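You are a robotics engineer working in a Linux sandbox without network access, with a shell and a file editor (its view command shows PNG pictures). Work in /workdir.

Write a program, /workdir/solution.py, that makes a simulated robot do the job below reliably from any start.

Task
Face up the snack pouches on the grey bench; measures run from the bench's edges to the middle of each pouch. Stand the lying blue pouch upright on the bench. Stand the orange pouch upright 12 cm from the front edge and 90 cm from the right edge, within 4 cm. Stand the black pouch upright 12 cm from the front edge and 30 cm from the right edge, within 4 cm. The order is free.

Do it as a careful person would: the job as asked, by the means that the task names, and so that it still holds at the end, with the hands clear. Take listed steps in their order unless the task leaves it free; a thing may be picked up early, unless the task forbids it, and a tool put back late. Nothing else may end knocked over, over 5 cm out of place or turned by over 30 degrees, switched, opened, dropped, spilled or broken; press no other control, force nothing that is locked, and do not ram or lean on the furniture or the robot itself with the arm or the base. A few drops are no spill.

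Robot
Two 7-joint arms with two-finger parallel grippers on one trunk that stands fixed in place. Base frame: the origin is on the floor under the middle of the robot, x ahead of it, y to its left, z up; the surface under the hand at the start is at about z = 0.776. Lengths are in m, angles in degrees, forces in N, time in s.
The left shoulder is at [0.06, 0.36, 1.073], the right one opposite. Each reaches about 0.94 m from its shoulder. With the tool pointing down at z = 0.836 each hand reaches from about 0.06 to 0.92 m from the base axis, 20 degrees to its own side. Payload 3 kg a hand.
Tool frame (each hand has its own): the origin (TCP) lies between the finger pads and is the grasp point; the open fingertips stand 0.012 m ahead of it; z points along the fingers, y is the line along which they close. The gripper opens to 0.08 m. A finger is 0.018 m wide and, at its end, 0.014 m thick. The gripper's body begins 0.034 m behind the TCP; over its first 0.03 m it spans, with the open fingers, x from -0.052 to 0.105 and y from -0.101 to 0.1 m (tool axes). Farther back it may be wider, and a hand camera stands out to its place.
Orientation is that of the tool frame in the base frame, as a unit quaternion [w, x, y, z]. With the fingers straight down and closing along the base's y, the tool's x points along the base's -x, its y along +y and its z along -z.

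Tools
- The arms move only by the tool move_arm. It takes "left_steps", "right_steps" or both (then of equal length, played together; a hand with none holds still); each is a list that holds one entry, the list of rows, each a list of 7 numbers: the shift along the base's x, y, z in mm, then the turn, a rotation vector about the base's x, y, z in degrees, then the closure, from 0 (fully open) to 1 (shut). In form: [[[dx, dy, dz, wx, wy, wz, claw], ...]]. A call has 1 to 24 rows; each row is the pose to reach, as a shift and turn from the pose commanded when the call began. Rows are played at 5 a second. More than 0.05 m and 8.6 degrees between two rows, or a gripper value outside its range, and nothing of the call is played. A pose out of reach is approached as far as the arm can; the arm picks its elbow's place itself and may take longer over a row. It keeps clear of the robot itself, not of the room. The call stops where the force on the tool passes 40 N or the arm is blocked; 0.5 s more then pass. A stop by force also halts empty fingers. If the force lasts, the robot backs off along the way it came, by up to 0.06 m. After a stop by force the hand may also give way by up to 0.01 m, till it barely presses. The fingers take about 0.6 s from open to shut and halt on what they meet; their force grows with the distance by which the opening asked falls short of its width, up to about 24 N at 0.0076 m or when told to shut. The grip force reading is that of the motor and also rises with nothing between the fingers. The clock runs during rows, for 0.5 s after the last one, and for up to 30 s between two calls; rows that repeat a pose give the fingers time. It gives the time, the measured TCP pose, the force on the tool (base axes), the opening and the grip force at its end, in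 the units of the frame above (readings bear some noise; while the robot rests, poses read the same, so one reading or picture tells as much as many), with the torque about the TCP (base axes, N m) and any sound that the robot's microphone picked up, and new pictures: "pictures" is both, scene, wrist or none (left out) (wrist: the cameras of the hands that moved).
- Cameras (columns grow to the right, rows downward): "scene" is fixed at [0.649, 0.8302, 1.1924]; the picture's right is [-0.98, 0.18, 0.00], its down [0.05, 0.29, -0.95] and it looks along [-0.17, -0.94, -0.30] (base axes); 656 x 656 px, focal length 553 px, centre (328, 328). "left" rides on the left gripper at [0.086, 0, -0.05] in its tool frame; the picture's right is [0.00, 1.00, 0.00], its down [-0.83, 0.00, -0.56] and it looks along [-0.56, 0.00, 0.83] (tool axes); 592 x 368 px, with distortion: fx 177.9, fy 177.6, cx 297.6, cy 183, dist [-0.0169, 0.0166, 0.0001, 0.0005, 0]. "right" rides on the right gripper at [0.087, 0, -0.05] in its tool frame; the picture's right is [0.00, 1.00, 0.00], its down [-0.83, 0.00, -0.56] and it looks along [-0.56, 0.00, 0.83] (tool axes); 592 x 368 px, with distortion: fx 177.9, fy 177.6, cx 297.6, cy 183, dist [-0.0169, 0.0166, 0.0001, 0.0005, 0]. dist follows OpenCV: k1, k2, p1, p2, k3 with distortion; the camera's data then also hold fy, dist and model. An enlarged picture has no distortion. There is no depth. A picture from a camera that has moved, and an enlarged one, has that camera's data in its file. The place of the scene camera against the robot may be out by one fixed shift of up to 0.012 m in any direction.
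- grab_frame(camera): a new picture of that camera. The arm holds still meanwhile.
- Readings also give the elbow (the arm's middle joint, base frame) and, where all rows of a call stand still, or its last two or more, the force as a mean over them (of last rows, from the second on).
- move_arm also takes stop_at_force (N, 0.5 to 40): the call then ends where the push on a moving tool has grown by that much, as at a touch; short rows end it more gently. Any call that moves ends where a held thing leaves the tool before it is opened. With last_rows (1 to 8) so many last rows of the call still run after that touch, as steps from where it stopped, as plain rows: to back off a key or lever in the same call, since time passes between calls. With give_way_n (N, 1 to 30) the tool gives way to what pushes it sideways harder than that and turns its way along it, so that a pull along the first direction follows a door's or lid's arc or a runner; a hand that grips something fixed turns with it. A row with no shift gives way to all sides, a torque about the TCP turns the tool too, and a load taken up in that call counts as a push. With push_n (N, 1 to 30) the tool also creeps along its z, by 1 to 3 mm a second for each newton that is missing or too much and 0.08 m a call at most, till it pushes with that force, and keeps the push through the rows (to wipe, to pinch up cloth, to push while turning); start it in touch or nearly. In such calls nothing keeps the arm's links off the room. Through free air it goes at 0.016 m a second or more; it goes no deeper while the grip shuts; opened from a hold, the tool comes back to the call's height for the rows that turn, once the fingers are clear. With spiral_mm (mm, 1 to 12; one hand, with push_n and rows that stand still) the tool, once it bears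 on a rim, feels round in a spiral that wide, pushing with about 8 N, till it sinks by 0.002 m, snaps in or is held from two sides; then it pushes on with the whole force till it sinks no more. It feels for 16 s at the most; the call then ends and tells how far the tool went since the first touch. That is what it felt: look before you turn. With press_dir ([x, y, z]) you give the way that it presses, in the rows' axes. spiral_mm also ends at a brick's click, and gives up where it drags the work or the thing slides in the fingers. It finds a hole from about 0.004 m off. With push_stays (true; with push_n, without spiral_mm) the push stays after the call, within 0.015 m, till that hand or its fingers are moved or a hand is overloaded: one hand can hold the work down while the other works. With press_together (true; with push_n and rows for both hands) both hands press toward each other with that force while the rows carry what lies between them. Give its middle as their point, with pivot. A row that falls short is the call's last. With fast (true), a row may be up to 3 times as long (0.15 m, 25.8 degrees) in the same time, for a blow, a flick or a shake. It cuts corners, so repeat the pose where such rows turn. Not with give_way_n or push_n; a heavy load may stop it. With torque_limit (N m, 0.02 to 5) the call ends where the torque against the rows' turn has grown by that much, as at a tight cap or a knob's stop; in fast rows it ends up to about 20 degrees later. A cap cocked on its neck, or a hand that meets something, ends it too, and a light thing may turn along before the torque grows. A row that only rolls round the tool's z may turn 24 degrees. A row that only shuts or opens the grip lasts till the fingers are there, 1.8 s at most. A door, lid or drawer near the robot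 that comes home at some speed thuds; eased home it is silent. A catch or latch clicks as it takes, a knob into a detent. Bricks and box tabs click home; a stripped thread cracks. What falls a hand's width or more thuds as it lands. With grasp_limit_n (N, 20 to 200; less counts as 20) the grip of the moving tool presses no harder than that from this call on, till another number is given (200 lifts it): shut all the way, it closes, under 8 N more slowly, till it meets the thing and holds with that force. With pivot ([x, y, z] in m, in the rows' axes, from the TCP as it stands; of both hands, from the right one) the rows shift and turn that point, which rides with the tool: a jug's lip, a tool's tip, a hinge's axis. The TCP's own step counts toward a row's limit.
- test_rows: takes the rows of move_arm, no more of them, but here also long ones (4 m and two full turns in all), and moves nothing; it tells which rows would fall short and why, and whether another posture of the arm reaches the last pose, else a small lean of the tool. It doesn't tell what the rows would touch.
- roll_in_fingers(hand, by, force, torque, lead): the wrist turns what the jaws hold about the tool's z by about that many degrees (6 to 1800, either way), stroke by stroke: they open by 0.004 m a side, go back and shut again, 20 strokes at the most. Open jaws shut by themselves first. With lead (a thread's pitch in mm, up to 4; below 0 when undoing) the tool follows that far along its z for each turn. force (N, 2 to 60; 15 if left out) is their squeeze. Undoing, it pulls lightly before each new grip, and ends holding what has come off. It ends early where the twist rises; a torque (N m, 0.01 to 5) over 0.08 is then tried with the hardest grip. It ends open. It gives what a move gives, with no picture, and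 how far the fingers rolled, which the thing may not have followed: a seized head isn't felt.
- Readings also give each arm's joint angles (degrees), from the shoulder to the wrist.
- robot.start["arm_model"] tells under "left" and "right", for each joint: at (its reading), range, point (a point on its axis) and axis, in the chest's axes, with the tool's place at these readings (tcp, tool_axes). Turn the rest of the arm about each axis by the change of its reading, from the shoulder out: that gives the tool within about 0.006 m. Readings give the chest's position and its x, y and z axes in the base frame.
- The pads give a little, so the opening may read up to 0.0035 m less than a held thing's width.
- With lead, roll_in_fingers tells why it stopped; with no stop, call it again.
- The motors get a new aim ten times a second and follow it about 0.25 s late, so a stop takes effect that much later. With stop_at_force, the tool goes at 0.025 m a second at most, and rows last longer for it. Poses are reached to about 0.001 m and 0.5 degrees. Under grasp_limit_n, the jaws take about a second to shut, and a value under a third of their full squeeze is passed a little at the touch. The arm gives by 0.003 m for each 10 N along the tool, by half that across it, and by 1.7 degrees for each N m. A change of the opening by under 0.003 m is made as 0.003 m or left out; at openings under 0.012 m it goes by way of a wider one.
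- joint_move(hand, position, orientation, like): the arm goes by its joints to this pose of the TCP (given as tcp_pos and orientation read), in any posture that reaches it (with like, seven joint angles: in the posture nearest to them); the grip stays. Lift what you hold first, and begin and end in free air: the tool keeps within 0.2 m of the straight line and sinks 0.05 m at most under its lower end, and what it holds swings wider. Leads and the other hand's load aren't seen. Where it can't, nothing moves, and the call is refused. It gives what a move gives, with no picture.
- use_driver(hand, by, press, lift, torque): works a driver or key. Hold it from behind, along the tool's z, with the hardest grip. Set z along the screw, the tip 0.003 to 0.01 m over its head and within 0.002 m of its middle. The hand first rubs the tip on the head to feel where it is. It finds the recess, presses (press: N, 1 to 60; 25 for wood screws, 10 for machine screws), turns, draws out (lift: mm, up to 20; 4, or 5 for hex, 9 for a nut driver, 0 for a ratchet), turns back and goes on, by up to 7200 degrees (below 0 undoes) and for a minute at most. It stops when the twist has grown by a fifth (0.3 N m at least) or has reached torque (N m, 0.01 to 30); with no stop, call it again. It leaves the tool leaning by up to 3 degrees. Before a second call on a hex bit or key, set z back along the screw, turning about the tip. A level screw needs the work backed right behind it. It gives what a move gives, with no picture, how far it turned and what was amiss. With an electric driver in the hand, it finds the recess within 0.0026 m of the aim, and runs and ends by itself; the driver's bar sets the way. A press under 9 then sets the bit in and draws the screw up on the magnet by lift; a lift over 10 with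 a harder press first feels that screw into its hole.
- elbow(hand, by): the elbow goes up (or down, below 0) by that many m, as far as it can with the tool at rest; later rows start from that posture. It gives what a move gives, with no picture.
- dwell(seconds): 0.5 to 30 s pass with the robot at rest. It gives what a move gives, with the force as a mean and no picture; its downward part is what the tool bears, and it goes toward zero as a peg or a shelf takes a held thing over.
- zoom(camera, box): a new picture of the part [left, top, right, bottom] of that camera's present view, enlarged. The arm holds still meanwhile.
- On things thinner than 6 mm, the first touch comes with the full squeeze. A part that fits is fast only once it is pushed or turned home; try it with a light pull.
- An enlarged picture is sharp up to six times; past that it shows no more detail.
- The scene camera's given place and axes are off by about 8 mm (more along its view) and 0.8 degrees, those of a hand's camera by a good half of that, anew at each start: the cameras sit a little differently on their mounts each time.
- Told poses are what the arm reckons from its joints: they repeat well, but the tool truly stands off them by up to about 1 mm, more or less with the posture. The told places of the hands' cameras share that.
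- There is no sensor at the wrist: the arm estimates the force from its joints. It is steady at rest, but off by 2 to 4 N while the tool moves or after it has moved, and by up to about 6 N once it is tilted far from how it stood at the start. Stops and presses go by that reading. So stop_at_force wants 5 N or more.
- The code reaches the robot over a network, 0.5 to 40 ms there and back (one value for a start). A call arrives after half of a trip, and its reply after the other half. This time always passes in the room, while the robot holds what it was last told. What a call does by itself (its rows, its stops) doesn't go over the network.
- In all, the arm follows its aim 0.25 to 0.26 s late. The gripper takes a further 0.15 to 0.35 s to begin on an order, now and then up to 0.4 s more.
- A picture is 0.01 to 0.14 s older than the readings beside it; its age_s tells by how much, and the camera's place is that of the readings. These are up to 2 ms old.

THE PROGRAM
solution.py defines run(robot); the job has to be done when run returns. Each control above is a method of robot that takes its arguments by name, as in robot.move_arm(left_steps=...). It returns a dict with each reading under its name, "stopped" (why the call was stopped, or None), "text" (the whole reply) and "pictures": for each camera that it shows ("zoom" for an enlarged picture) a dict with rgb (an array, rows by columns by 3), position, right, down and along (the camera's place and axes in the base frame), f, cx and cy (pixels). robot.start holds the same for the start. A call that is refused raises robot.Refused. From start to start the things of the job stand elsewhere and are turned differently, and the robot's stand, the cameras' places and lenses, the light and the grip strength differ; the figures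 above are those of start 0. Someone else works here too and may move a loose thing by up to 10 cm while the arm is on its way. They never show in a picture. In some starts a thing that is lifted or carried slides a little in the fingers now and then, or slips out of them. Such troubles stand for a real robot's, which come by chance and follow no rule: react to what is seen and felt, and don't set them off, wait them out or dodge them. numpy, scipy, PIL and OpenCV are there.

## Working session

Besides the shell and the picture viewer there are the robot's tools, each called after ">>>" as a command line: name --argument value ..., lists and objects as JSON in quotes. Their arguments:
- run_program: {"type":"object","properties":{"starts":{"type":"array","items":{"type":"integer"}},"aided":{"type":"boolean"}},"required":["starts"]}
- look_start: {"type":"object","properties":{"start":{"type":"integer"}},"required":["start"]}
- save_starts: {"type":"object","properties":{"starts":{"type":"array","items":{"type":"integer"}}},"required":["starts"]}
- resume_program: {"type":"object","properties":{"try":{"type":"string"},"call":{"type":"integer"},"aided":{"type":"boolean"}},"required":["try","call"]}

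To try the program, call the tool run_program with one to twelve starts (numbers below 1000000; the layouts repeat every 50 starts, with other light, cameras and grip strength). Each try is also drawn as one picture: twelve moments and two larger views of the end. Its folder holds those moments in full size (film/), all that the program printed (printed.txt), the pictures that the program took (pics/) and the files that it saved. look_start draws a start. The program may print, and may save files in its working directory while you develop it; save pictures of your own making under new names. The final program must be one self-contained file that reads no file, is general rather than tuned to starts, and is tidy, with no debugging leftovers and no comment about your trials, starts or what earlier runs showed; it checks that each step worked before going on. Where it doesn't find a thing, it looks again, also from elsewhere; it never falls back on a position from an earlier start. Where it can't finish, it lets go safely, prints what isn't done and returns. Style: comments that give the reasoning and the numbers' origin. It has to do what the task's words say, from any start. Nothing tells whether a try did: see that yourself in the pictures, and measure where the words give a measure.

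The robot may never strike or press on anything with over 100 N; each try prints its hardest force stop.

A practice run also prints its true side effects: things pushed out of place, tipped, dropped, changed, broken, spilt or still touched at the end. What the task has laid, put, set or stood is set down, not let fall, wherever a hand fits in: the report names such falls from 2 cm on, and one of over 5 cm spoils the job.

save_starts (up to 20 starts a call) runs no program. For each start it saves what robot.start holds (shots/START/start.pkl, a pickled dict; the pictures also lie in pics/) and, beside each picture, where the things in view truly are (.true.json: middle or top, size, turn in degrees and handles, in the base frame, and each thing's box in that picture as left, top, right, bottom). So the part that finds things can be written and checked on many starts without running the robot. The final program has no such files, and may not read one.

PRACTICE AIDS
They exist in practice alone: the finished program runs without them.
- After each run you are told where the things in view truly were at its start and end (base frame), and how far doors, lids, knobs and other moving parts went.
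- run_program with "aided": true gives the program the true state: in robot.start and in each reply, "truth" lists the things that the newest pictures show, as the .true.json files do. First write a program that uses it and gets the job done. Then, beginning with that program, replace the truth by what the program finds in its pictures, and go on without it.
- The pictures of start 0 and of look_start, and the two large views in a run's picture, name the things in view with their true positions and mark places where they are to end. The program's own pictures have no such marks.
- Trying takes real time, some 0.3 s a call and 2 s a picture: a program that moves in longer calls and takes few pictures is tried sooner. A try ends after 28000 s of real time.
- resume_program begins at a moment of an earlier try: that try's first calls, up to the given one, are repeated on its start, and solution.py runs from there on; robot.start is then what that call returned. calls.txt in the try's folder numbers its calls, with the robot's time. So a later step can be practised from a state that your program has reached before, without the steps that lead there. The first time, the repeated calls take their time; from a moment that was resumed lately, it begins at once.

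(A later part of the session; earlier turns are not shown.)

```bash
cd /workdir && wc -l dev/main.py && awk 'length>120' dev/main.py | head && cat dev/main.py | sed -n 1,420p
```

```text
811 dev/main.py
"""Face up three snack pouches on a bench, with two arms and their wrist cameras.

Both hands look down on the bench. Its edges are fitted as straight colour steps, the pouches by
matching a model of their shape and print. A standing pouch is pinched by its top seal, carried just
above the bench, turned to face the front and lowered until the bench takes its weight. A lying one
offers nothing to pinch, so it is slid until its seal overhangs the front edge, taken there and swung
up about its foot. After every such move the bench is looked at anew, and what is amiss is done again.

Lengths are in m, angles in degrees, forces in N; x is ahead of the robot, y to its left.
"""
import itertools
from collections import Counter
from dataclasses import dataclass, replace
from functools import lru_cache, partial

import cv2
import numpy as np
from scipy.linalg import null_space
from scipy.ndimage import gaussian_filter
from scipy.spatial import cKDTree
from scipy.spatial.transform import Rotation

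# ---------------------------------------------------------------- the job

BENCH_Z = 0.776
# Colour: (from the front edge, from the right edge, accepted error). The task allows 4 cm, of which
# 2 cm are left to the cameras. Blue may stand anywhere that keeps it out of the others' way.
PLACES = {"orange": (.12, .90, .02), "blue": (.25, .60, .09), "black": (.12, .30, .02)}
ROUNDS = 14  # the job takes three or four moves; the rest are for corrections and setbacks

# ---------------------------------------------------------------- the pouches

# Outline of the product: half its width and half its thickness at these heights above its foot.
HEIGHT = .283
LEVELS = [0, .02, .05, .08, .12, .175, .223, .26, HEIGHT]
HALF_WIDTH = [.065, .076, .074, .074, .077, .085, .090, .0925, .0925]
HALF_THICKNESS = [.036, .037, .038, .038, .034, .026, .014, .002, .001]
STANDING, FACE_DOWN, FACE_UP = "standing", "face down", "face up"

# Printed colours as (mean, spread) of log brightness, log red/green and log blue/green, all taken
# relative to the grey bench, which cancels a camera's exposure and colour cast.
BEIGE = ((.50, .16, -.21), (.25, .035, .04))
PALE_BLUE = ((.27, -.07, -.07), (.18, .03, .03))
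YELLOW = ((-.02, .30, -.90), (.22, .06, .20))
# The zones of the print: top, back and front stripe, round window, lower front.
PRINTS = {
    "blue": (((-.05, -.27, .42), (.28, .12, .13)), BEIGE, YELLOW, BEIGE),
    "orange": (((-.05, .66, -.43), (.22, .14, .11)), PALE_BLUE, YELLOW, PALE_BLUE),
    "black": (((-.60, .07, -.06), (.38, .035, .04)), BEIGE,
              ((-.62, -.18, -.78), (.22, .08, .22)), ((-.82, .16, -.20), (.20, .10, .12))),
}
GOOD_FIT = .3  # a fit runs from -1 (background only) to 1; lettering and gloss cost about half

# Where the hands look from: x, a common shift along y, z, yaw, and the lean that brings the whole
# bench into view below the fingers. The steep views show the bench's front edge without the face
# under it; the oblique ones show more of a standing pouch's print.
STEEP, TURNED = (.40, 0, 1.33, 0, 8), (.50, 0, 1.30, 180, 8)
OBLIQUE = ((.30, 0, 1.32, 0, 16), (.30, -.1, 1.28, 0, 20), (.30, .1, 1.28, 0, 20))

# ---------------------------------------------------------------- the handling

PINCH_DEPTH = .031  # below the top edge: a shallower pinch creeps off, a deeper one crumples the film
SQUEEZE = 22  # five times a pouch's weight; the harder the pinch, the likelier the film hooks on a pad
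PINCH_Z = BENCH_Z + HEIGHT - PINCH_DEPTH
CARRY_Z = PINCH_Z + .054  # a hanging pouch stretches and creeps in the fingers, by up to 5 cm in all
HOVER_Z = BENCH_Z + HEIGHT + .03  # the fingertips, 12 mm ahead of the tool point, clear the seal
BELLY_Z = BENCH_Z + 2 * max(HALF_THICKNESS)
BELLY = .04  # a lying pouch is heaviest this far footward of its middle
BELLY_LEAN = 8  # its slope there; leaning by as much, both fingers bear on it
BELLY_DENT = .005  # beyond the first touch, for 8 to 11 N: twice what the pads need to outgrip the bench
OVERHANG = PINCH_DEPTH + .025  # leaves room for the lower finger to pass the bench's edge
EDGE_LEAN = 55  # from the vertical; flatter, the wrist would come too near the trunk
SCOOP = .05  # at this height over the bench a lifted seal slopes like the leaning pads
WEIGHT_STEP = 2.3  # a good half of a pouch's 4 N


def wrap(angle):
    return (angle + 180) % 360 - 180


def heading(angle):
    return np.array([np.cos(np.radians(angle)), np.sin(np.radians(angle))])


def about_z(angle):
    return Rotation.from_euler("z", angle, degrees=True)


class Setback(Exception):
    """A step did not work out, so the bench has to be looked at anew."""


class Hooked(Exception):
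    """The film will not come off a finger; moving away would carry the pouch off and drop it."""


# ---------------------------------------------------------------- seeing


def skin(level, across, side, state, bend):
    """Points of the film; across runs from -1 to 1, side is 1 on the front and -1 on the back."""
    half_thickness = np.interp(level, LEVELS, HALF_THICKNESS)
    depth = side * half_thickness * (1 - across ** 2) ** .8  # a lens-shaped section
    width = across * np.interp(level, LEVELS, HALF_WIDTH)
    if state == STANDING:
        # The empty upper half keeps a bend from being handled; bend is how far the seal stands forward.
        return np.stack([depth + bend * np.maximum(2 * level / HEIGHT - 1, 0) ** 2, width, level], -1)
    # A lying pouch sags, so that its underside follows the bench.
    return np.stack([level - HEIGHT / 2, width, half_thickness + .004 + (depth if state == FACE_UP else -depth)], -1)


@lru_cache(None)
def patches(state, rows, bend=0):
    """The film cut into patches: their middles, outward normals as long as their areas, print zones."""
    columns = rows // 2
    level, across, side = (v.ravel() for v in np.meshgrid(
        (np.arange(rows) + .5) * HEIGHT / rows, (np.arange(columns) + .5) * 2 / columns - 1, [1, -1]))
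    up, over = HEIGHT / rows / 2, .999 / columns
    film = partial(skin, state=state, bend=bend)
    points = film(level, across, side)
    normals = np.cross(film(level + up, across, side) - film(level - up, across, side),
                       film(level, across + over, side) - film(level, across - over, side))
    normals *= np.sign((normals * (points - film(level, across, 0))).sum(1))[:, None]
    window = np.hypot(across * np.interp(level, LEVELS, HALF_WIDTH), level - .085) < .06
    zone = np.select([level > .175, (side < 0) | (level > .15), window, level > .122], [0, 1, 2, 0], 3)
    return points.astype(np.float32), normals.astype(np.float32), zone


@dataclass
class Pouch:
    colour: str
    state: str
    xy: np.ndarray  # its middle
    yaw: float  # where its front faces if it stands, where its top points if it lies
    bend: float = 0.
    fit: float = 0.
    score: float = 0.

    def along(self, distance):
        return self.xy + distance * heading(self.yaw)

    def points(self):
        return about_z(self.yaw).apply(patches(self.state, 14)[0]) + [*self.xy, BENCH_Z]


class View:
    """A wrist camera's picture, turned into evidence for and against each printed colour."""

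    def __init__(self, picture, arm):
        self.picture = picture
        self.position = np.array(picture["position"], np.float32)
        self.axes = np.array([picture["right"], picture["down"], picture["along"]], np.float32)
        light = np.log(cv2.GaussianBlur(picture["rgb"].astype(np.float32), (0, 0), 1.) + 6)
        rays = self.rays()
        self.free = self.past_fingers(rays, arm)

        # A camera's first picture shows the whole bench and little of the pouches. It serves all
        # later ones as the standard of grey and of what colours the background has.
        first = arm.first_view or self
        if first is self:
            ground = self.position + rays * (BENCH_Z - self.position[2]) / np.minimum(rays[..., 2:], -1e-3)
            within_reach = (abs(ground[..., 0] - .7) < .2) & (abs(ground[..., 1]) < .45)
            self.grey = np.median(light[within_reach & (self.free > 0)], 0)
        red, green, blue = np.moveaxis(light - first.grey, -1, 0)
        self.colours = np.dstack([(red + green + blue) / 3, red - green, blue - green])
        cell, bins = np.array([.1, .025, .025]), np.array([51, 101, 101])
        index = np.clip(np.round(self.colours / cell).astype(int) + bins // 2, 0, bins - 1)
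        index = np.ravel_multi_index(np.moveaxis(index, -1, 0), bins)
        if first is self:
            counts = np.bincount(index[self.free > 0], minlength=bins.prod()).reshape(bins)
            self.histogram = gaussian_filter(counts / counts.sum() / cell.prod(), .8).ravel()
        self.background = first.histogram[index] + .05
        self.maps = {}

    def rays(self):
        p = self.picture
        lens = np.array([[p["f"], 0, p["cx"]], [0, p["fy"], p["cy"]], [0, 0, 1]])
        pixels = np.dstack(np.indices(p["rgb"].shape[:2], np.float32)[::-1])
        flat = cv2.undistortPoints(pixels.reshape(-1, 1, 2), lens, np.array(p["dist"], float))
        return np.dstack([flat.reshape(pixels.shape), np.ones(pixels.shape[:2])]) @ self.axes

    def past_fingers(self, rays, arm):
        """1 where a ray passes the hand, whose black pads would pass for the black pouch, else 0."""
        eye, rays = arm.turn.inv().apply(self.position - arm.position), rays @ arm.turn.as_matrix()
        free = True
        for face in (-.012, .012):  # a finger is 18 mm wide; its links spread outward behind it
            hit = eye + rays * (face - eye[0]) / np.minimum(rays[..., :1], -1e-3)
            aside, behind = abs(hit[..., 1]) - arm.opening / 2, .02 - hit[..., 2]
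            free = free & (behind < .045) & ~((behind > 0) & (aside > -.008) & (aside < .025 + behind))
        return free.astype(np.float32)

    def project(self, x, y, z):
        p = self.picture
        x, y, z = x - self.position[0], y - self.position[1], z - self.position[2]
        right, down, along = (a[0] * x + a[1] * y + a[2] * z for a in self.axes)
        u, v = (np.clip(w / np.maximum(along, 1e-3), -3, 3) for w in (right, down))
        square = u * u + v * v
        bend = 1 + square * (p["dist"][0] + p["dist"][1] * square)  # the other terms are under a pixel
        return (p["f"] * u * bend + p["cx"]).astype(np.float32), (p["fy"] * v * bend + p["cy"]).astype(np.float32)

    def evidence(self, colour, zone):
        """For each pixel, from -1 to 1: the log odds that it shows this zone and not the background."""
        if (colour, zone) not in self.maps:
            mean, spread = PRINTS[colour][zone]
            log_density = (-.5 * (((self.colours - mean) / spread) ** 2).sum(-1)
                           - np.log((2 * np.pi) ** 1.5 * np.prod(spread)))
            odds = np.clip((log_density - np.log(self.background)) / 2, -1, 1)
            self.maps[colour, zone] = (odds * self.free).astype(np.float32)
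        return self.maps[colour, zone]

    def drift(self, earlier, pouch):
        """How far a standing pouch's filled half has moved across the view since an earlier one from here."""
        def colours(view, places):
            # Brightness counts for little, since the other hand's shadow comes and goes.
            pixels = view.project(*np.moveaxis(places, -1, 0))
            return cv2.remap(view.colours, *pixels, cv2.INTER_LINEAR) / [.6, .12, .12]

        points = pouch.points()
        points = points[None, points[:, 2] < BENCH_Z + .175]
        across = null_space(points.mean(1) - self.position).T
        shifts = np.array(list(itertools.product(np.arange(-.1, .101, .004), repeat=2))) @ across
        change = np.linalg.norm(colours(self, points + shifts[:, None]) - colours(earlier, points), axis=-1)
        return np.linalg.norm(shifts[np.tanh(change).mean(1).argmin()])

    def edge(self, axis, span, stretch):
        """Where the bench ends toward low x (axis 0) or low y (axis 1), or None if it doesn't show."""
        across, along = np.arange(*span, .002), np.arange(*stretch, .005)
        strengths = []
        for slope in np.linspace(-.03, .03, 13):  # the camera may sit a little askew
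            a, b = np.broadcast_arrays(across[:, None] + slope * (along - along.mean()), along)
            u, v = self.project(*((a, b) if axis == 0 else (b, a)), BENCH_Z)
            seen = cv2.remap(self.free, u, v, cv2.INTER_NEAREST)
            colours = cv2.remap(self.colours, u, v, cv2.INTER_LINEAR) / [.25, .04, .04]
            # A step in colour over 16 mm, with the bench's grey on its inner side.
            step = np.tanh(np.linalg.norm(colours[8:] - colours[:-8], axis=-1) / 2)
            grey = np.linalg.norm(colours[8:], axis=-1) < 2.2
            strengths.append((step * grey * seen[8:] * seen[:-8]).mean(1))
        strength = max(strengths, key=np.max)
        if strength.max() < .45:
            return None
        peak = np.maximum(strength - .6 * strength.max(), 0) * (abs(np.arange(len(strength)) - strength.argmax()) < 6)
        return across[4:-4] @ peak / peak.sum()

    def corner(self):
        """The bench's front right corner, or None if an edge doesn't show."""
        front = self.edge(0, (.2, .65), (-.42, .1))
        side = None if front is None else self.edge(1, (-.85, -.25), (front + .01, front + .3))
        return None if side is None else np.array([front, side])


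def match(views, pouch, poses, rows):
    """For poses (x, y, yaw): the evidence summed over the solid angle that the pouch fills, and that angle."""
    points, normals, zones = patches(pouch.state, rows, pouch.bend)
    poses = np.asarray(poses, np.float32)
    cos, sin = np.cos(np.radians(poses[:, 2:])), np.sin(np.radians(poses[:, 2:]))
    scores, filled = np.zeros((4, len(poses))), np.zeros(len(poses))
    for zone in np.unique(zones):
        (px, py, pz), (nx, ny, nz) = points[zones == zone].T, normals[zones == zone].T
        area = np.sqrt(nx * nx + ny * ny + nz * nz)
        x, y, z = poses[:, :1] + cos * px - sin * py, poses[:, 1:2] + sin * px + cos * py, pz + BENCH_Z
        for view in views:
            dx, dy, dz = view.position[0] - x, view.position[1] - y, view.position[2] - z
            square = dx * dx + dy * dy + dz * dz
            facing = np.maximum((cos * nx - sin * ny) * dx + (sin * nx + cos * ny) * dy + nz * dz, 0) / np.sqrt(square)
            # Film seen at a grazing angle mirrors its surroundings, so it counts for less.
            angle = facing / square * np.minimum(1.5 * facing / area, 1)
            u, v = view.project(x, y, z)
            scores[zone] += (angle * cv2.remap(view.evidence(pouch.colour, zone), u, v, cv2.INTER_LINEAR)).sum(1)
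            filled += (angle * cv2.remap(view.free, u, v, cv2.INTER_NEAREST)).sum(1)
    # Blue and black have the same beige back, so it counts only along with the top or the window.
    scores[1] = np.minimum(scores[1], 4 * (np.maximum(scores[0], 0) + np.maximum(scores[2], 0)))
    return scores.sum(0), filled


def climb(views, pouch, step, rows):
    """Moves the pouch in steps of that size for as long as it matches better."""
    pose = np.array([*pouch.xy, pouch.yaw])
    moves = np.array(list(itertools.product((0, -step, step), repeat=3))) * [1, 1, np.degrees(1 / .08)]
    for _ in range(6):
        scores, filled = match(views, pouch, pose + moves, rows)
        best = scores.argmax()
        pose = pose + moves[best]
        if best == 0:
            break
    return replace(pouch, xy=pose[:2], yaw=wrap(pose[2]), score=scores[best], fit=scores[best] / (filled[best] + .004))


def best_of(pouches):
    return max(pouches, key=lambda pouch: pouch.score)


def refine(views, pouch):
    pouch = climb(views, pouch, .012, 16)
    bends = (-.024, -.012, 0, .012, .024) if pouch.state == STANDING else (0,)
    pouch = best_of(climb(views, replace(pouch, bend=bend), .006, 24) for bend in bends)
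    return climb(views, pouch, .002, 36)


def find(views, colour, low, high, states=(STANDING, FACE_DOWN, FACE_UP), least_fit=GOOD_FIT):
    """The pouch of that colour between the corners low and high, or None."""
    grid = np.array(list(itertools.product(np.arange(low[0], high[0], .035), np.arange(low[1], high[1], .035),
                                           range(0, 360, 30))))
    candidates = []
    for state in states:
        pouch = Pouch(colour, state, low, 0)
        parts = np.array_split(grid, len(grid) // 500 + 1)
        scores, filled = np.hstack([match(views, pouch, part, 8) for part in parts])
        scores += .6 * filled  # on so coarse a grid even the right pose half misses the pouch
        for _ in range(5):
            pose = grid[scores.argmax()]
            candidates.append(climb(views, replace(pouch, xy=pose[:2], yaw=pose[2]), .012, 16))
            scores[(np.hypot(*(grid - pose)[:, :2].T) < .06) & (abs(wrap(grid[:, 2] - pose[2])) < 45)] = -np.inf
    best = best_of(refine(views, pouch) for pouch in sorted(candidates, key=lambda pouch: -pouch.score)[:2])
    return best if best.fit > least_fit and np.all((low < best.xy) & (best.xy < high)) else None


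# ---------------------------------------------------------------- moving

DOWN = Rotation.from_quat([0, 1, 0, 0])
# The underside of the hand's body and camera in the tool frame, and the same outline further up.
HAND = np.array([(x, y, z) for z in (-.034, -.09, -.15) for x, y in (
    (-.052, 0), (-.03, -.1), (-.03, .1), (.03, -.1), (.03, .1), (0, -.05), (0, .05),
    (.07, -.04), (.07, .04), (.115, -.03), (.115, .03))])


def hand_pose(xy, z, yaw, lean=0, toward=0):
    """Place, turn about the vertical, and the fingers' lean toward a bearing, in the turned axes.

    At yaw 0 the fingers close along y. Poses of this form can be blended without losing count of
    which way round the wrist is wound.
    """
    ahead, aside = lean * heading(toward - yaw)
    return np.array([*xy, z, yaw, aside, -ahead])


def orientation(pose):
    return about_z(pose[3]) * Rotation.from_rotvec([pose[4], pose[5], 0], degrees=True) * DOWN


def at_height(pose, z):
    return np.array([*pose[:2], z, *pose[3:]])


def subdivide(way, step, turn):
    poses = []
    for a, b in zip(way, way[1:]):
        count = max(np.linalg.norm((b - a)[:3]) / step, np.linalg.norm((b - a)[3:]) / turn, 1)
        poses.extend(np.linspace(a, b, int(np.ceil(count)) + 1)[1:])
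    return poses


class Arm:
    def __init__(self, robot, side):
        self.robot, self.side = robot, side
        self.sign = 1 if side == "left" else -1
        self.closure = 0.
        self.first_view = None
        self.load = None  # the pouch last pinched, until it is let go; its yaw counts from the hand's
        self.holds = False  # empty fingers read as much force as full ones, so the robot's word tells
        # The wrist is wound and unwound here: above the pouches and short of the rack beside them.
        self.gate = (.50, .25 * self.sign), 1.22
        self.note(robot.start)

    def note(self, reply):
        w, x, y, z = reply[f"{self.side}_orientation"]
        self.turn = Rotation.from_quat([x, y, z, w])
        self.position = np.array(reply[f"{self.side}_tcp_pos"])
        self.upward_force = reply[f"{self.side}_ft_force"][2]
        self.opening = reply[f"{self.side}_width"]
        self.squeeze = reply[f"{self.side}_grip_force"]

    @property
    def pose(self):
        upright = self.turn * DOWN.inv()
        _, _, z, w = upright.as_quat()
        yaw = wrap(np.degrees(2 * np.arctan2(z, w)) + 45 * self.sign) - 45 * self.sign
        return np.array([*self.position, yaw, *(about_z(-yaw) * upright).as_rotvec(degrees=True)[:2]])

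    def yaws(self, pouch):
        """Pairs of yaws in the wrist's range: closing along the pouch's bearing now, and once turned to the robot."""
        for half_turns, full_turns in itertools.product(range(-3, 3), (-1, 0, 1)):
            first = pouch.yaw + 90 + 180 * half_turns
            last = first + wrap(180 - pouch.yaw) + 360 * full_turns
            if all(-110 < -self.sign * yaw < 205 for yaw in (first, last)):
                yield first, last

    def rows(self, poses):
        return {f"{self.side}_steps": [[
            [*map(float, (pose[:3] - self.position) * 1000),
             *map(float, (orientation(pose) * self.turn.inv()).as_rotvec(degrees=True)), self.closure]
            for pose in poses]]}

    def reaches(self, way):
        poses = subdivide([self.pose, *way], 1., 75)
        return "fall short" not in self.robot.test_rows(**self.rows(poses))["text"]

    def play(self, poses, **options):
        """Plays the poses, 24 to a call; gives the reason if the hand did not get to the end."""
        for i in range(0, len(poses), 24):
            part = poses[i:i + 24]
            reply = self.robot.move_arm(**self.rows(part), **options)
            self.note(reply)
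            if reply["stopped"]:
                self.holds &= "left the tool" not in reply["stopped"]
                return reply["stopped"]
            if (np.linalg.norm(self.position - part[-1][:3]) > .01
                    or (self.turn * orientation(part[-1]).inv()).magnitude() > np.radians(3)):
                return f"the {self.side} hand fell short"
        return None

    def follow(self, poses):
        if trouble := self.play(poses):
            raise Setback(trouble)

    def move(self, *way, step=.04):
        self.follow(subdivide([self.pose, *way], step, 7.5))

    def glide(self, pose):
        """Starts and ends softly, so that a hanging pouch doesn't swing."""
        start = self.pose
```

```bash
cd /workdir && sed -n 420,811p dev/main.py
```

```text
        start = self.pose
        count = int(max(np.linalg.norm((pose - start)[:3]) / .014, np.linalg.norm((pose - start)[3:]) / 5, 3)) + 1
        share = np.linspace(0, 1, count + 1)[1:, None]
        self.follow(start + (pose - start) * share ** 2 * (3 - 2 * share))

    def touch(self, pose, force, step=.02):
        """Goes slowly toward the pose; tells whether something stopped the hand on the way."""
        return bool(self.play(subdivide([self.pose, pose], step, 7.5), stop_at_force=force))

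    def grip(self, closure):
        self.closure, self.holds = float(closure), closure == 1
        self.play([self.pose], grasp_limit_n=SQUEEZE)

    def pinch(self, colour, facing):
        """Shuts on a seal. The film yields slowly, so the full force may take some seconds to come."""
        self.load = Pouch(colour, STANDING, np.zeros(2), facing - self.pose[3])
        for _ in range(3):
            self.grip(1)
            if self.squeeze > 12 and self.opening < .004:
                return
        raise Setback("the fingers did not shut on the seal")

    def look(self):
        view = View(self.robot.grab_frame(camera=self.side)["pictures"][self.side], self)
        self.first_view = self.first_view or view
        return view

    def withdraw(self, lookout):
        """Backs off along the fingers, rises over the pouches and goes to the lookout."""
        x, shift, z, yaw, lean = lookout
        target = hand_pose((x, .24 * self.sign + shift), z, yaw, lean)
        # At the end of its reach the arm can't rise straight up; then it slants toward the gate.
        for slant in (0, .3, .6):
            if np.linalg.norm(self.position - target[:3]) < .005:
                return
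            way = [self.pose]
            if self.position[2] < self.gate[1]:
                gate = hand_pose(*self.gate, self.pose[3])
                back = self.pose - [*self.turn.apply([0, 0, .04]), 0, 0, 0]
                above = at_height(back, max(back[2], HOVER_Z + .02))
                way += [back + slant * (gate - back) / 4, above + slant * (gate - above), gate]
            self.play(subdivide([*way, target], .04, 7.5))


# ---------------------------------------------------------------- the work


@dataclass
class Plan:
    arm: Arm
    pouch: Pouch
    way: list  # the hand's poses, in their order
    room: float  # the least gap to the other pouches
    cost: float


class Job:
    def __init__(self, robot):
        self.arms = [Arm(robot, "left"), Arm(robot, "right")]
        self.corner = None  # the bench's front right one
        self.views = {}
        self.pouches = {}
        self.attempts, self.carries = Counter(), Counter()  # by colour

    def place(self, colour):
        return self.corner + PLACES[colour][:2]

    def done(self, colour):
        # After a correction the cameras' error counts twice: in the look itself, and because the pouch
        # swings askew from a pinch beside its middle. So of what outlasts corrections, half isn't there.
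        accepted = PLACES[colour][2] + .0075 * np.clip(self.carries[colour] - 1, 0, 2)
        pouch = self.pouches.get(colour)
        return (pouch is not None and pouch.state == STANDING and abs(wrap(pouch.yaw - 180)) < 30
                and np.linalg.norm(pouch.xy - self.place(colour)) < accepted)

    def look_from(self, lookout):
        for arm in self.arms:
            arm.withdraw(lookout)
        self.views = {arm: arm.look() for arm in self.arms}
        return list(self.views.values())

    def find_corner(self):
        """The mean of the first two looks that agree.

        A camera's mounting error shifts the corner by up to 2 cm. The half turn between the first
        two looks reverses that shift, so it drops out of their mean.
        """
        right = self.arms[1]
        corners = [self.look_from(STEEP)[1].corner()]
        for lookout in (TURNED, *OBLIQUE):
            right.withdraw(lookout)
            corner = right.look().corner()
            for other in corners:
                if corner is not None and other is not None and np.linalg.norm(corner - other) < .045:
                    return (corner + other) / 2
            corners.append(corner)
        return None

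    def survey(self):
        """Finds the pouches with both cameras, from other places too if need be."""
        self.pouches = {}
        for lookout in (OBLIQUE[0], STEEP, *OBLIQUE[1:]):
            views = self.look_from(lookout)
            for colour in PLACES:
                # The arms' part of the bench; it leaves out the like pouches in the rack.
                if colour not in self.pouches and (pouch := find(views, colour, self.corner, self.corner + (.56, 1.2))):
                    self.pouches[colour] = pouch
            if len(self.pouches) == len(PLACES):
                return

    def rate(self, arm, pouch, way, places, effort):
        """The plan for this way of the hand and these places of the pouch; gaps under 4 cm add to its cost."""
        hand = np.vstack([orientation(pose).apply(HAND) + pose[:3] for pose in subdivide(way, .03, 20)])
        to_rack = hand[:, 1].min() - self.corner[1] + .02  # it begins 2 cm beyond the right edge
        others = [other.points() for other in self.pouches.values() if other.colour != pouch.colour]
        room = np.inf
        if others:
            points = np.vstack([hand, *(place.points() for place in places)])
            room = cKDTree(np.vstack(others)).query(points, distance_upper_bound=.05)[0].min()
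        return Plan(arm, pouch, way, room, effort + 150 * max(.04 - min(room, to_rack), 0))

    @staticmethod
    def sweep(pouch, way):
        """The places that a pouch takes as it follows the hand along that way."""
        offset = np.array([*(pouch.xy - way[0][:2]), 0])
        steps = [(pose[:2], pose[3] - way[0][3]) for pose in subdivide(way, .03, 20)]
        return [replace(pouch, xy=xy + about_z(turn).apply(offset)[:2], yaw=pouch.yaw + turn) for xy, turn in steps]

    def carry_plans(self, pouch):
        goal = self.place(pouch.colour)
        routes = (([], 0), ([(goal[0], pouch.xy[1])], .5), ([(pouch.xy[0], goal[1])], .5))
        # Leaning the hand away from the robot extends its reach.
        for arm, lean, (bends, detour) in itertools.product(self.arms, (0, 8, 16, 24), routes):
            for first, last in arm.yaws(pouch):
                pinch = hand_pose(pouch.along(.6 * pouch.bend), PINCH_Z, first, lean)
                # The lean across the seal only bends the film and is taken out again. The lean along
                # it is kept, or else the pouch would hang askew. The turn waits for the goal, where
                # the bench is known to be clear.
                carry = [np.array([*xy, CARRY_Z, yaw, 0, pinch[5]])
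                         for xy, yaw in [*((bend, first) for bend in bends), (goal, first), (goal, last)]]
                way = [at_height(pinch, HOVER_Z), pinch, at_height(pinch, CARRY_Z), *carry]
                effort = abs(last - first) / 180 + lean / 8 + detour - 5 * arm.sign * (pouch.xy[1] + goal[1])
                yield self.rate(arm, pouch, way, self.sweep(pouch, way[2:]), effort)

    @staticmethod
    def over_belly(pouch, z, yaw):
        return hand_pose(pouch.along(-BELLY), z, yaw, BELLY_LEAN, pouch.yaw + 180)

    @staticmethod
    def over_near_end(pouch, z, yaw):
        return hand_pose(pouch.along(-.06 * heading(pouch.yaw)[0]), z, yaw, BELLY_LEAN, pouch.yaw + 180)

    @staticmethod
    def swing(pouch, yaw):
        """The hand's way from before an overhanging seal, under it, and up in an arc about the pouch's foot.

        The foot stays on the bench: should the seal slip, the pouch only falls back to where it lay.
        The last pose lets the pouch hang free, which brings its foot straight under the seal. The
        hand keeps 10 degrees of lean there, for 5 cm more reach.
        """
        radius, inward = HEIGHT - PINCH_DEPTH, pouch.yaw + 180
        # The seal droops to the bench's level, and the slanting fingers would kink it there. So the
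        # lower finger first scoops it up until it slopes like the pads; curving, it draws back 1 cm.
        way = [hand_pose(pouch.along(radius - HEIGHT / 2 + out), BENCH_Z + up, yaw, EDGE_LEAN, inward)
               for out, up in ((.045, .012), (0, .012), (-.012, SCOOP))]
        for angle in (*range(15, 81, 5), 84, 87, 89, 90):  # ending softly, so that the pouch doesn't rock
            cos, sin = heading(angle)
            offset = HALF_THICKNESS[0] * min(angle / 45, 1)  # the seal comes to stand over the middle of the foot
            xy, z = pouch.along(radius * cos - offset * sin - HEIGHT / 2), BENCH_Z + .005 + radius * sin + offset * cos
            way.append(hand_pose(xy, z, yaw, min(EDGE_LEAN, 100 - angle), inward))
        return [*way, at_height(way[-1], CARRY_Z)]

    def slide_plans(self, pouch):
        for arm, aside in itertools.product(self.arms, np.arange(-.3, .31, .03)):
            lane = self.place("blue")[1] + aside
            if arm.sign * lane > .12:  # nearer to its shoulder, the arm can't fold enough to get before the edge
                continue
            slid = replace(pouch, xy=np.array([self.corner[0] - OVERHANG + HEIGHT / 2, lane]), yaw=180)
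            stood = replace(slid, state=STANDING, xy=slid.along(-HEIGHT / 2))
            for first, last in arm.yaws(pouch):
                slide = [self.over_belly(pouch, BELLY_Z, first), self.over_belly(slid, BELLY_Z, last)]
                swing = self.swing(slid, last)
                way = [self.over_near_end(pouch, HOVER_Z + .05, first), *slide, *swing[::7],
                       at_height(swing[-1], HOVER_Z + .03)]
                # With its camera on the arm's own side, the wrist is in the middle of its range.
                effort = (abs(last - first) / 90 + 5 * abs(aside) + 2 * (last * arm.sign > 0)
                          - 5 * arm.sign * (pouch.xy[1] - .22))
                yield self.rate(arm, pouch, way, [*self.sweep(pouch, slide), stood], effort)

    def best_plan(self, pouch):
        plans = self.carry_plans(pouch) if pouch.state == STANDING else self.slide_plans(pouch)
        # Better to leave a pouch as it is than to knock another one over for it.
        for plan in sorted((plan for plan in plans if plan.room > .006), key=lambda plan: plan.cost)[:40]:
            if plan.arm.reaches([hand_pose(*plan.arm.gate, plan.way[0][3]), *plan.way]):
                return plan
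        return None

    def next_plan(self):
        """The first pouch that can be moved with room to spare, else the one with the most room."""
        plans = []
        for colour in sorted(PLACES, key=lambda colour: self.attempts[colour] // 3):  # none holds up the rest for long
            if colour in self.pouches and not self.done(colour) and (plan := self.best_plan(self.pouches[colour])):
                if plan.room > .02:
                    return plan
                plans.append(plan)
        return max(plans, key=lambda plan: plan.room, default=None)

    def idle(self, arm):
        return next(other for other in self.arms if other is not arm)

    def confirm(self, arm, pouch):
        """Makes sure, with the idle hand's camera, that a standing pouch is still where it was at the survey."""
        idle = self.idle(arm)
        if idle.look().drift(self.views[idle], pouch) > .012:
            raise Setback(f"the {pouch.colour} pouch has been moved")

    @staticmethod
    def set_down(arm):
        """Lowers the pouch until the bench bears it. The force's error stays the same over like steps."""
        pose, forces = arm.pose, []
        for z in np.arange(pose[2] - .005, PINCH_Z - .008, -.005):
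            arm.move(at_height(pose, z))
            forces.append(arm.upward_force)
            if min(forces[-2:]) - min(forces) > WEIGHT_STEP:
                break

    def hooked(self, arm, pouch):
        """Moves the raised hand 5 cm along the bench, while the idle hand watches whether the pouch follows."""
        idle = self.idle(arm)
        before = idle.look()
        (_, gate_y), _ = arm.gate  # toward the gate there is reach to spare and no rack
        arm.move(arm.pose + [0, np.copysign(.05, gate_y - arm.position[1]), 0, 0, 0, 0], step=.01)
        return idle.look().drift(before, pouch) > .015  # seen from there, a hooked pouch moves by 3 cm or more

    def let_go(self, arm):
        """Opens and rises off the seal, making sure that the film has not stayed hooked on a pad."""
        pose = arm.pose
        pouch, arm.load = replace(arm.load, xy=pose[:2], yaw=arm.load.yaw + pose[3]), None
        clear = at_height(pose, max(pose[2] + .045, HOVER_Z))
        # Opening at one go mostly sheds the film; a finger that takes the seal along by 3 cm doesn't tip
        # the pouch. Rising at 5 mm a second gives the rest time to creep off before the pouch lifts.
        # One that has hung on a pad stands twisted and tips more easily, so the second try opens by
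        # steps. Opening wider and rising briskly are the last resorts.
        for closures, step in (((.8, .25), .001), ((.65, .55, .45, .35, .25), .001), ((.25,), .001),
                               ((0,), .001), ((0,), .01)):
            for closure in closures:
                arm.grip(closure)
            arm.move(clear, step=step)
            if not self.hooked(arm, pouch):
                arm.closure = .25
                return
            # Narrowed, the fingers stand the hanging pouch back on its place.
            arm.closure = .75
            arm.move(clear, pose, step=.004)
        raise Hooked(f"the {pouch.colour} pouch stands, but stays hooked on the {arm.side} hand")

    def carry(self, plan):
        arm, (hover, pinch, *way) = plan.arm, plan.way
        arm.closure = 0.
        arm.move(hand_pose(*arm.gate, hover[3]), hover + [-.04, 0, .03, 0, 0, 0], hover)
        self.confirm(arm, plan.pouch)
        if arm.touch(pinch, 8):
            raise Setback("the hand met something above the pouch")
        self.confirm(arm, plan.pouch)
        arm.pinch(plan.pouch.colour, plan.pouch.yaw)
        unloaded = arm.upward_force
        arm.glide(way[0])
        if unloaded - arm.upward_force < WEIGHT_STEP / 2:
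            raise Setback("the pouch did not come up with the hand")
        for pose in way[1:]:
            arm.glide(pose)
        self.set_down(arm)
        self.let_go(arm)
        self.carries[plan.pouch.colour] += 1

    def find_lying(self, arm, pouch, least_fit):
        low = np.maximum(pouch.xy - .12, self.corner)
        found = find([arm.look()], pouch.colour, low, pouch.xy + .13, [pouch.state], least_fit)
        if found is None or abs(wrap(found.yaw - pouch.yaw)) > 60:
            raise Setback(f"the {pouch.colour} pouch is not where it lay")
        return found

    def slide_to_edge(self, plan):
        """Presses the lying pouch's belly with the open fingers and slides it until its seal overhangs."""
        arm, pouch = plan.arm, plan.pouch
        yaw, end = plan.way[0][3], plan.way[2]
        slid = replace(pouch, xy=end[:2] - (BELLY, 0), yaw=180)
        above, dent = BELLY_Z + .07, BELLY_DENT
        arm.closure = .3
        arm.move(hand_pose(*arm.gate, yaw), plan.way[0])
        for _ in range(7):
            # From close above the pouch's near end its overhang shows true.
            arm.move(at_height(arm.pose, max(arm.position[2], above)), self.over_near_end(pouch, above, yaw))
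            seen = self.find_lying(arm, pouch, GOOD_FIT)
            yaw, pouch = yaw + wrap(seen.yaw - pouch.yaw), seen
            error = pouch.along(HEIGHT / 2) - slid.along(HEIGHT / 2)
            if -.02 < error[0] < .007 and abs(error[1]) < .04 and abs(end[3] - yaw) < 12:
                return pouch, yaw
            belly = self.over_belly(pouch, BELLY_Z, yaw)
            if not arm.reaches([at_height(belly, above), belly]):
                raise Setback(f"the {pouch.colour} pouch lies beyond the {arm.side} hand's reach")
            arm.move(at_height(belly, above), at_height(belly, BELLY_Z + .025))
            touched = arm.touch(at_height(belly, BELLY_Z - .015), 6, step=.002)  # 1 cm a second, to land softly
            # Had the pouch been moved meanwhile, the stroke could push it off the bench. So near, the fit is rough.
            seen = self.find_lying(arm, pouch, GOOD_FIT / 2)
            if not touched or np.linalg.norm(seen.xy - pouch.xy) > .035:
                yaw, pouch = yaw + wrap(seen.yaw - pouch.yaw), seen
                continue
            z = arm.position[2] - dent
            arm.move(at_height(belly, z))
            # The film shears by some 5 mm before the pouch follows.
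            shear = .005 * (end - belly)[:2] / (np.linalg.norm((end - belly)[:2]) + 1e-6)
            arm.move(at_height(end, z) + [*shear, 0, 0, 0, 0], step=.01)
            yaw, pouch, dent = end[3], slid, min(dent + .001, BELLY_DENT + .003)
        raise Setback(f"the {pouch.colour} pouch would not slide to the edge")

    def stand_up(self, plan):
        arm = plan.arm
        pouch, yaw = self.slide_to_edge(plan)
        before, under, pinch, *arc, hang = self.swing(pouch, yaw)
        arm.move(at_height(before, BELLY_Z + .07), before)
        if arm.touch(under, 10):
            raise Setback("the hand met something at the bench's edge")
        # Up first: the lower finger has to pass the bench's edge.
        arm.move(at_height(under, under[2] + .025), pinch, step=.01)
        try:
            arm.pinch(pouch.colour, pouch.yaw + (180 if pouch.state == FACE_UP else 0))
            arm.move(*arc)
        except Setback:
            if arm.holds:
                arm.move(*(pose for pose in reversed(arc) if pose[2] < arm.position[2]), pinch)
            arm.load = None
            arm.grip(.3)
            raise
        arm.glide(hang)
        self.set_down(arm)
        self.let_go(arm)

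    def recover(self, arm):
        """Sets down what the hand may still hold, and opens it."""
        try:
            if arm.holds:
                self.set_down(arm)
            if arm.load:
                self.let_go(arm)
        except Setback as setback:
            print(f"While letting go: {setback}")
        arm.load = None
        arm.grip(min(arm.closure, .25))

    def work(self):
        self.corner = self.find_corner()
        if self.corner is None:
            print("The bench's edges were not found.")
            return
        self.survey()
        for _ in range(ROUNDS):
            plan = self.next_plan()
            if plan is None:
                return
            self.attempts[plan.pouch.colour] += 1
            try:
                (self.carry if plan.pouch.state == STANDING else self.stand_up)(plan)
            except Setback as setback:
                print(f"Looking again: {setback}")
                self.recover(plan.arm)
            self.survey()

    def report(self):
        for colour in PLACES:
            pouch = self.pouches.get(colour)
            if pouch is None:
                print(f"Not done: the {colour} pouch was not found.")
            else:
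                front, side = 100 * (pouch.xy - self.corner)
                print(f"{'Done' if self.done(colour) else 'Not done'}: the {colour} pouch is {pouch.state}, "
                      f"{front:.1f} cm from the front edge and {side:.1f} cm from the right edge.")


def run(robot):
    job = Job(robot)
    try:
        try:
            job.work()
        except robot.Refused as refusal:
            print(f"The robot refused a call: {refusal}")
            for arm in job.arms:
                job.recover(arm)
                arm.withdraw(OBLIQUE[0])
    except Hooked as trouble:
        print(f"Stopped: {trouble}.")
    job.report()
```

```bash
cd /workdir && cp dev/main.py dev/main_v9.py && cp dev/main.py solution.py && python3 -c "import solution" && python3 -m pyflakes solution.py 2>/dev/null
```

```text
(no output)
```

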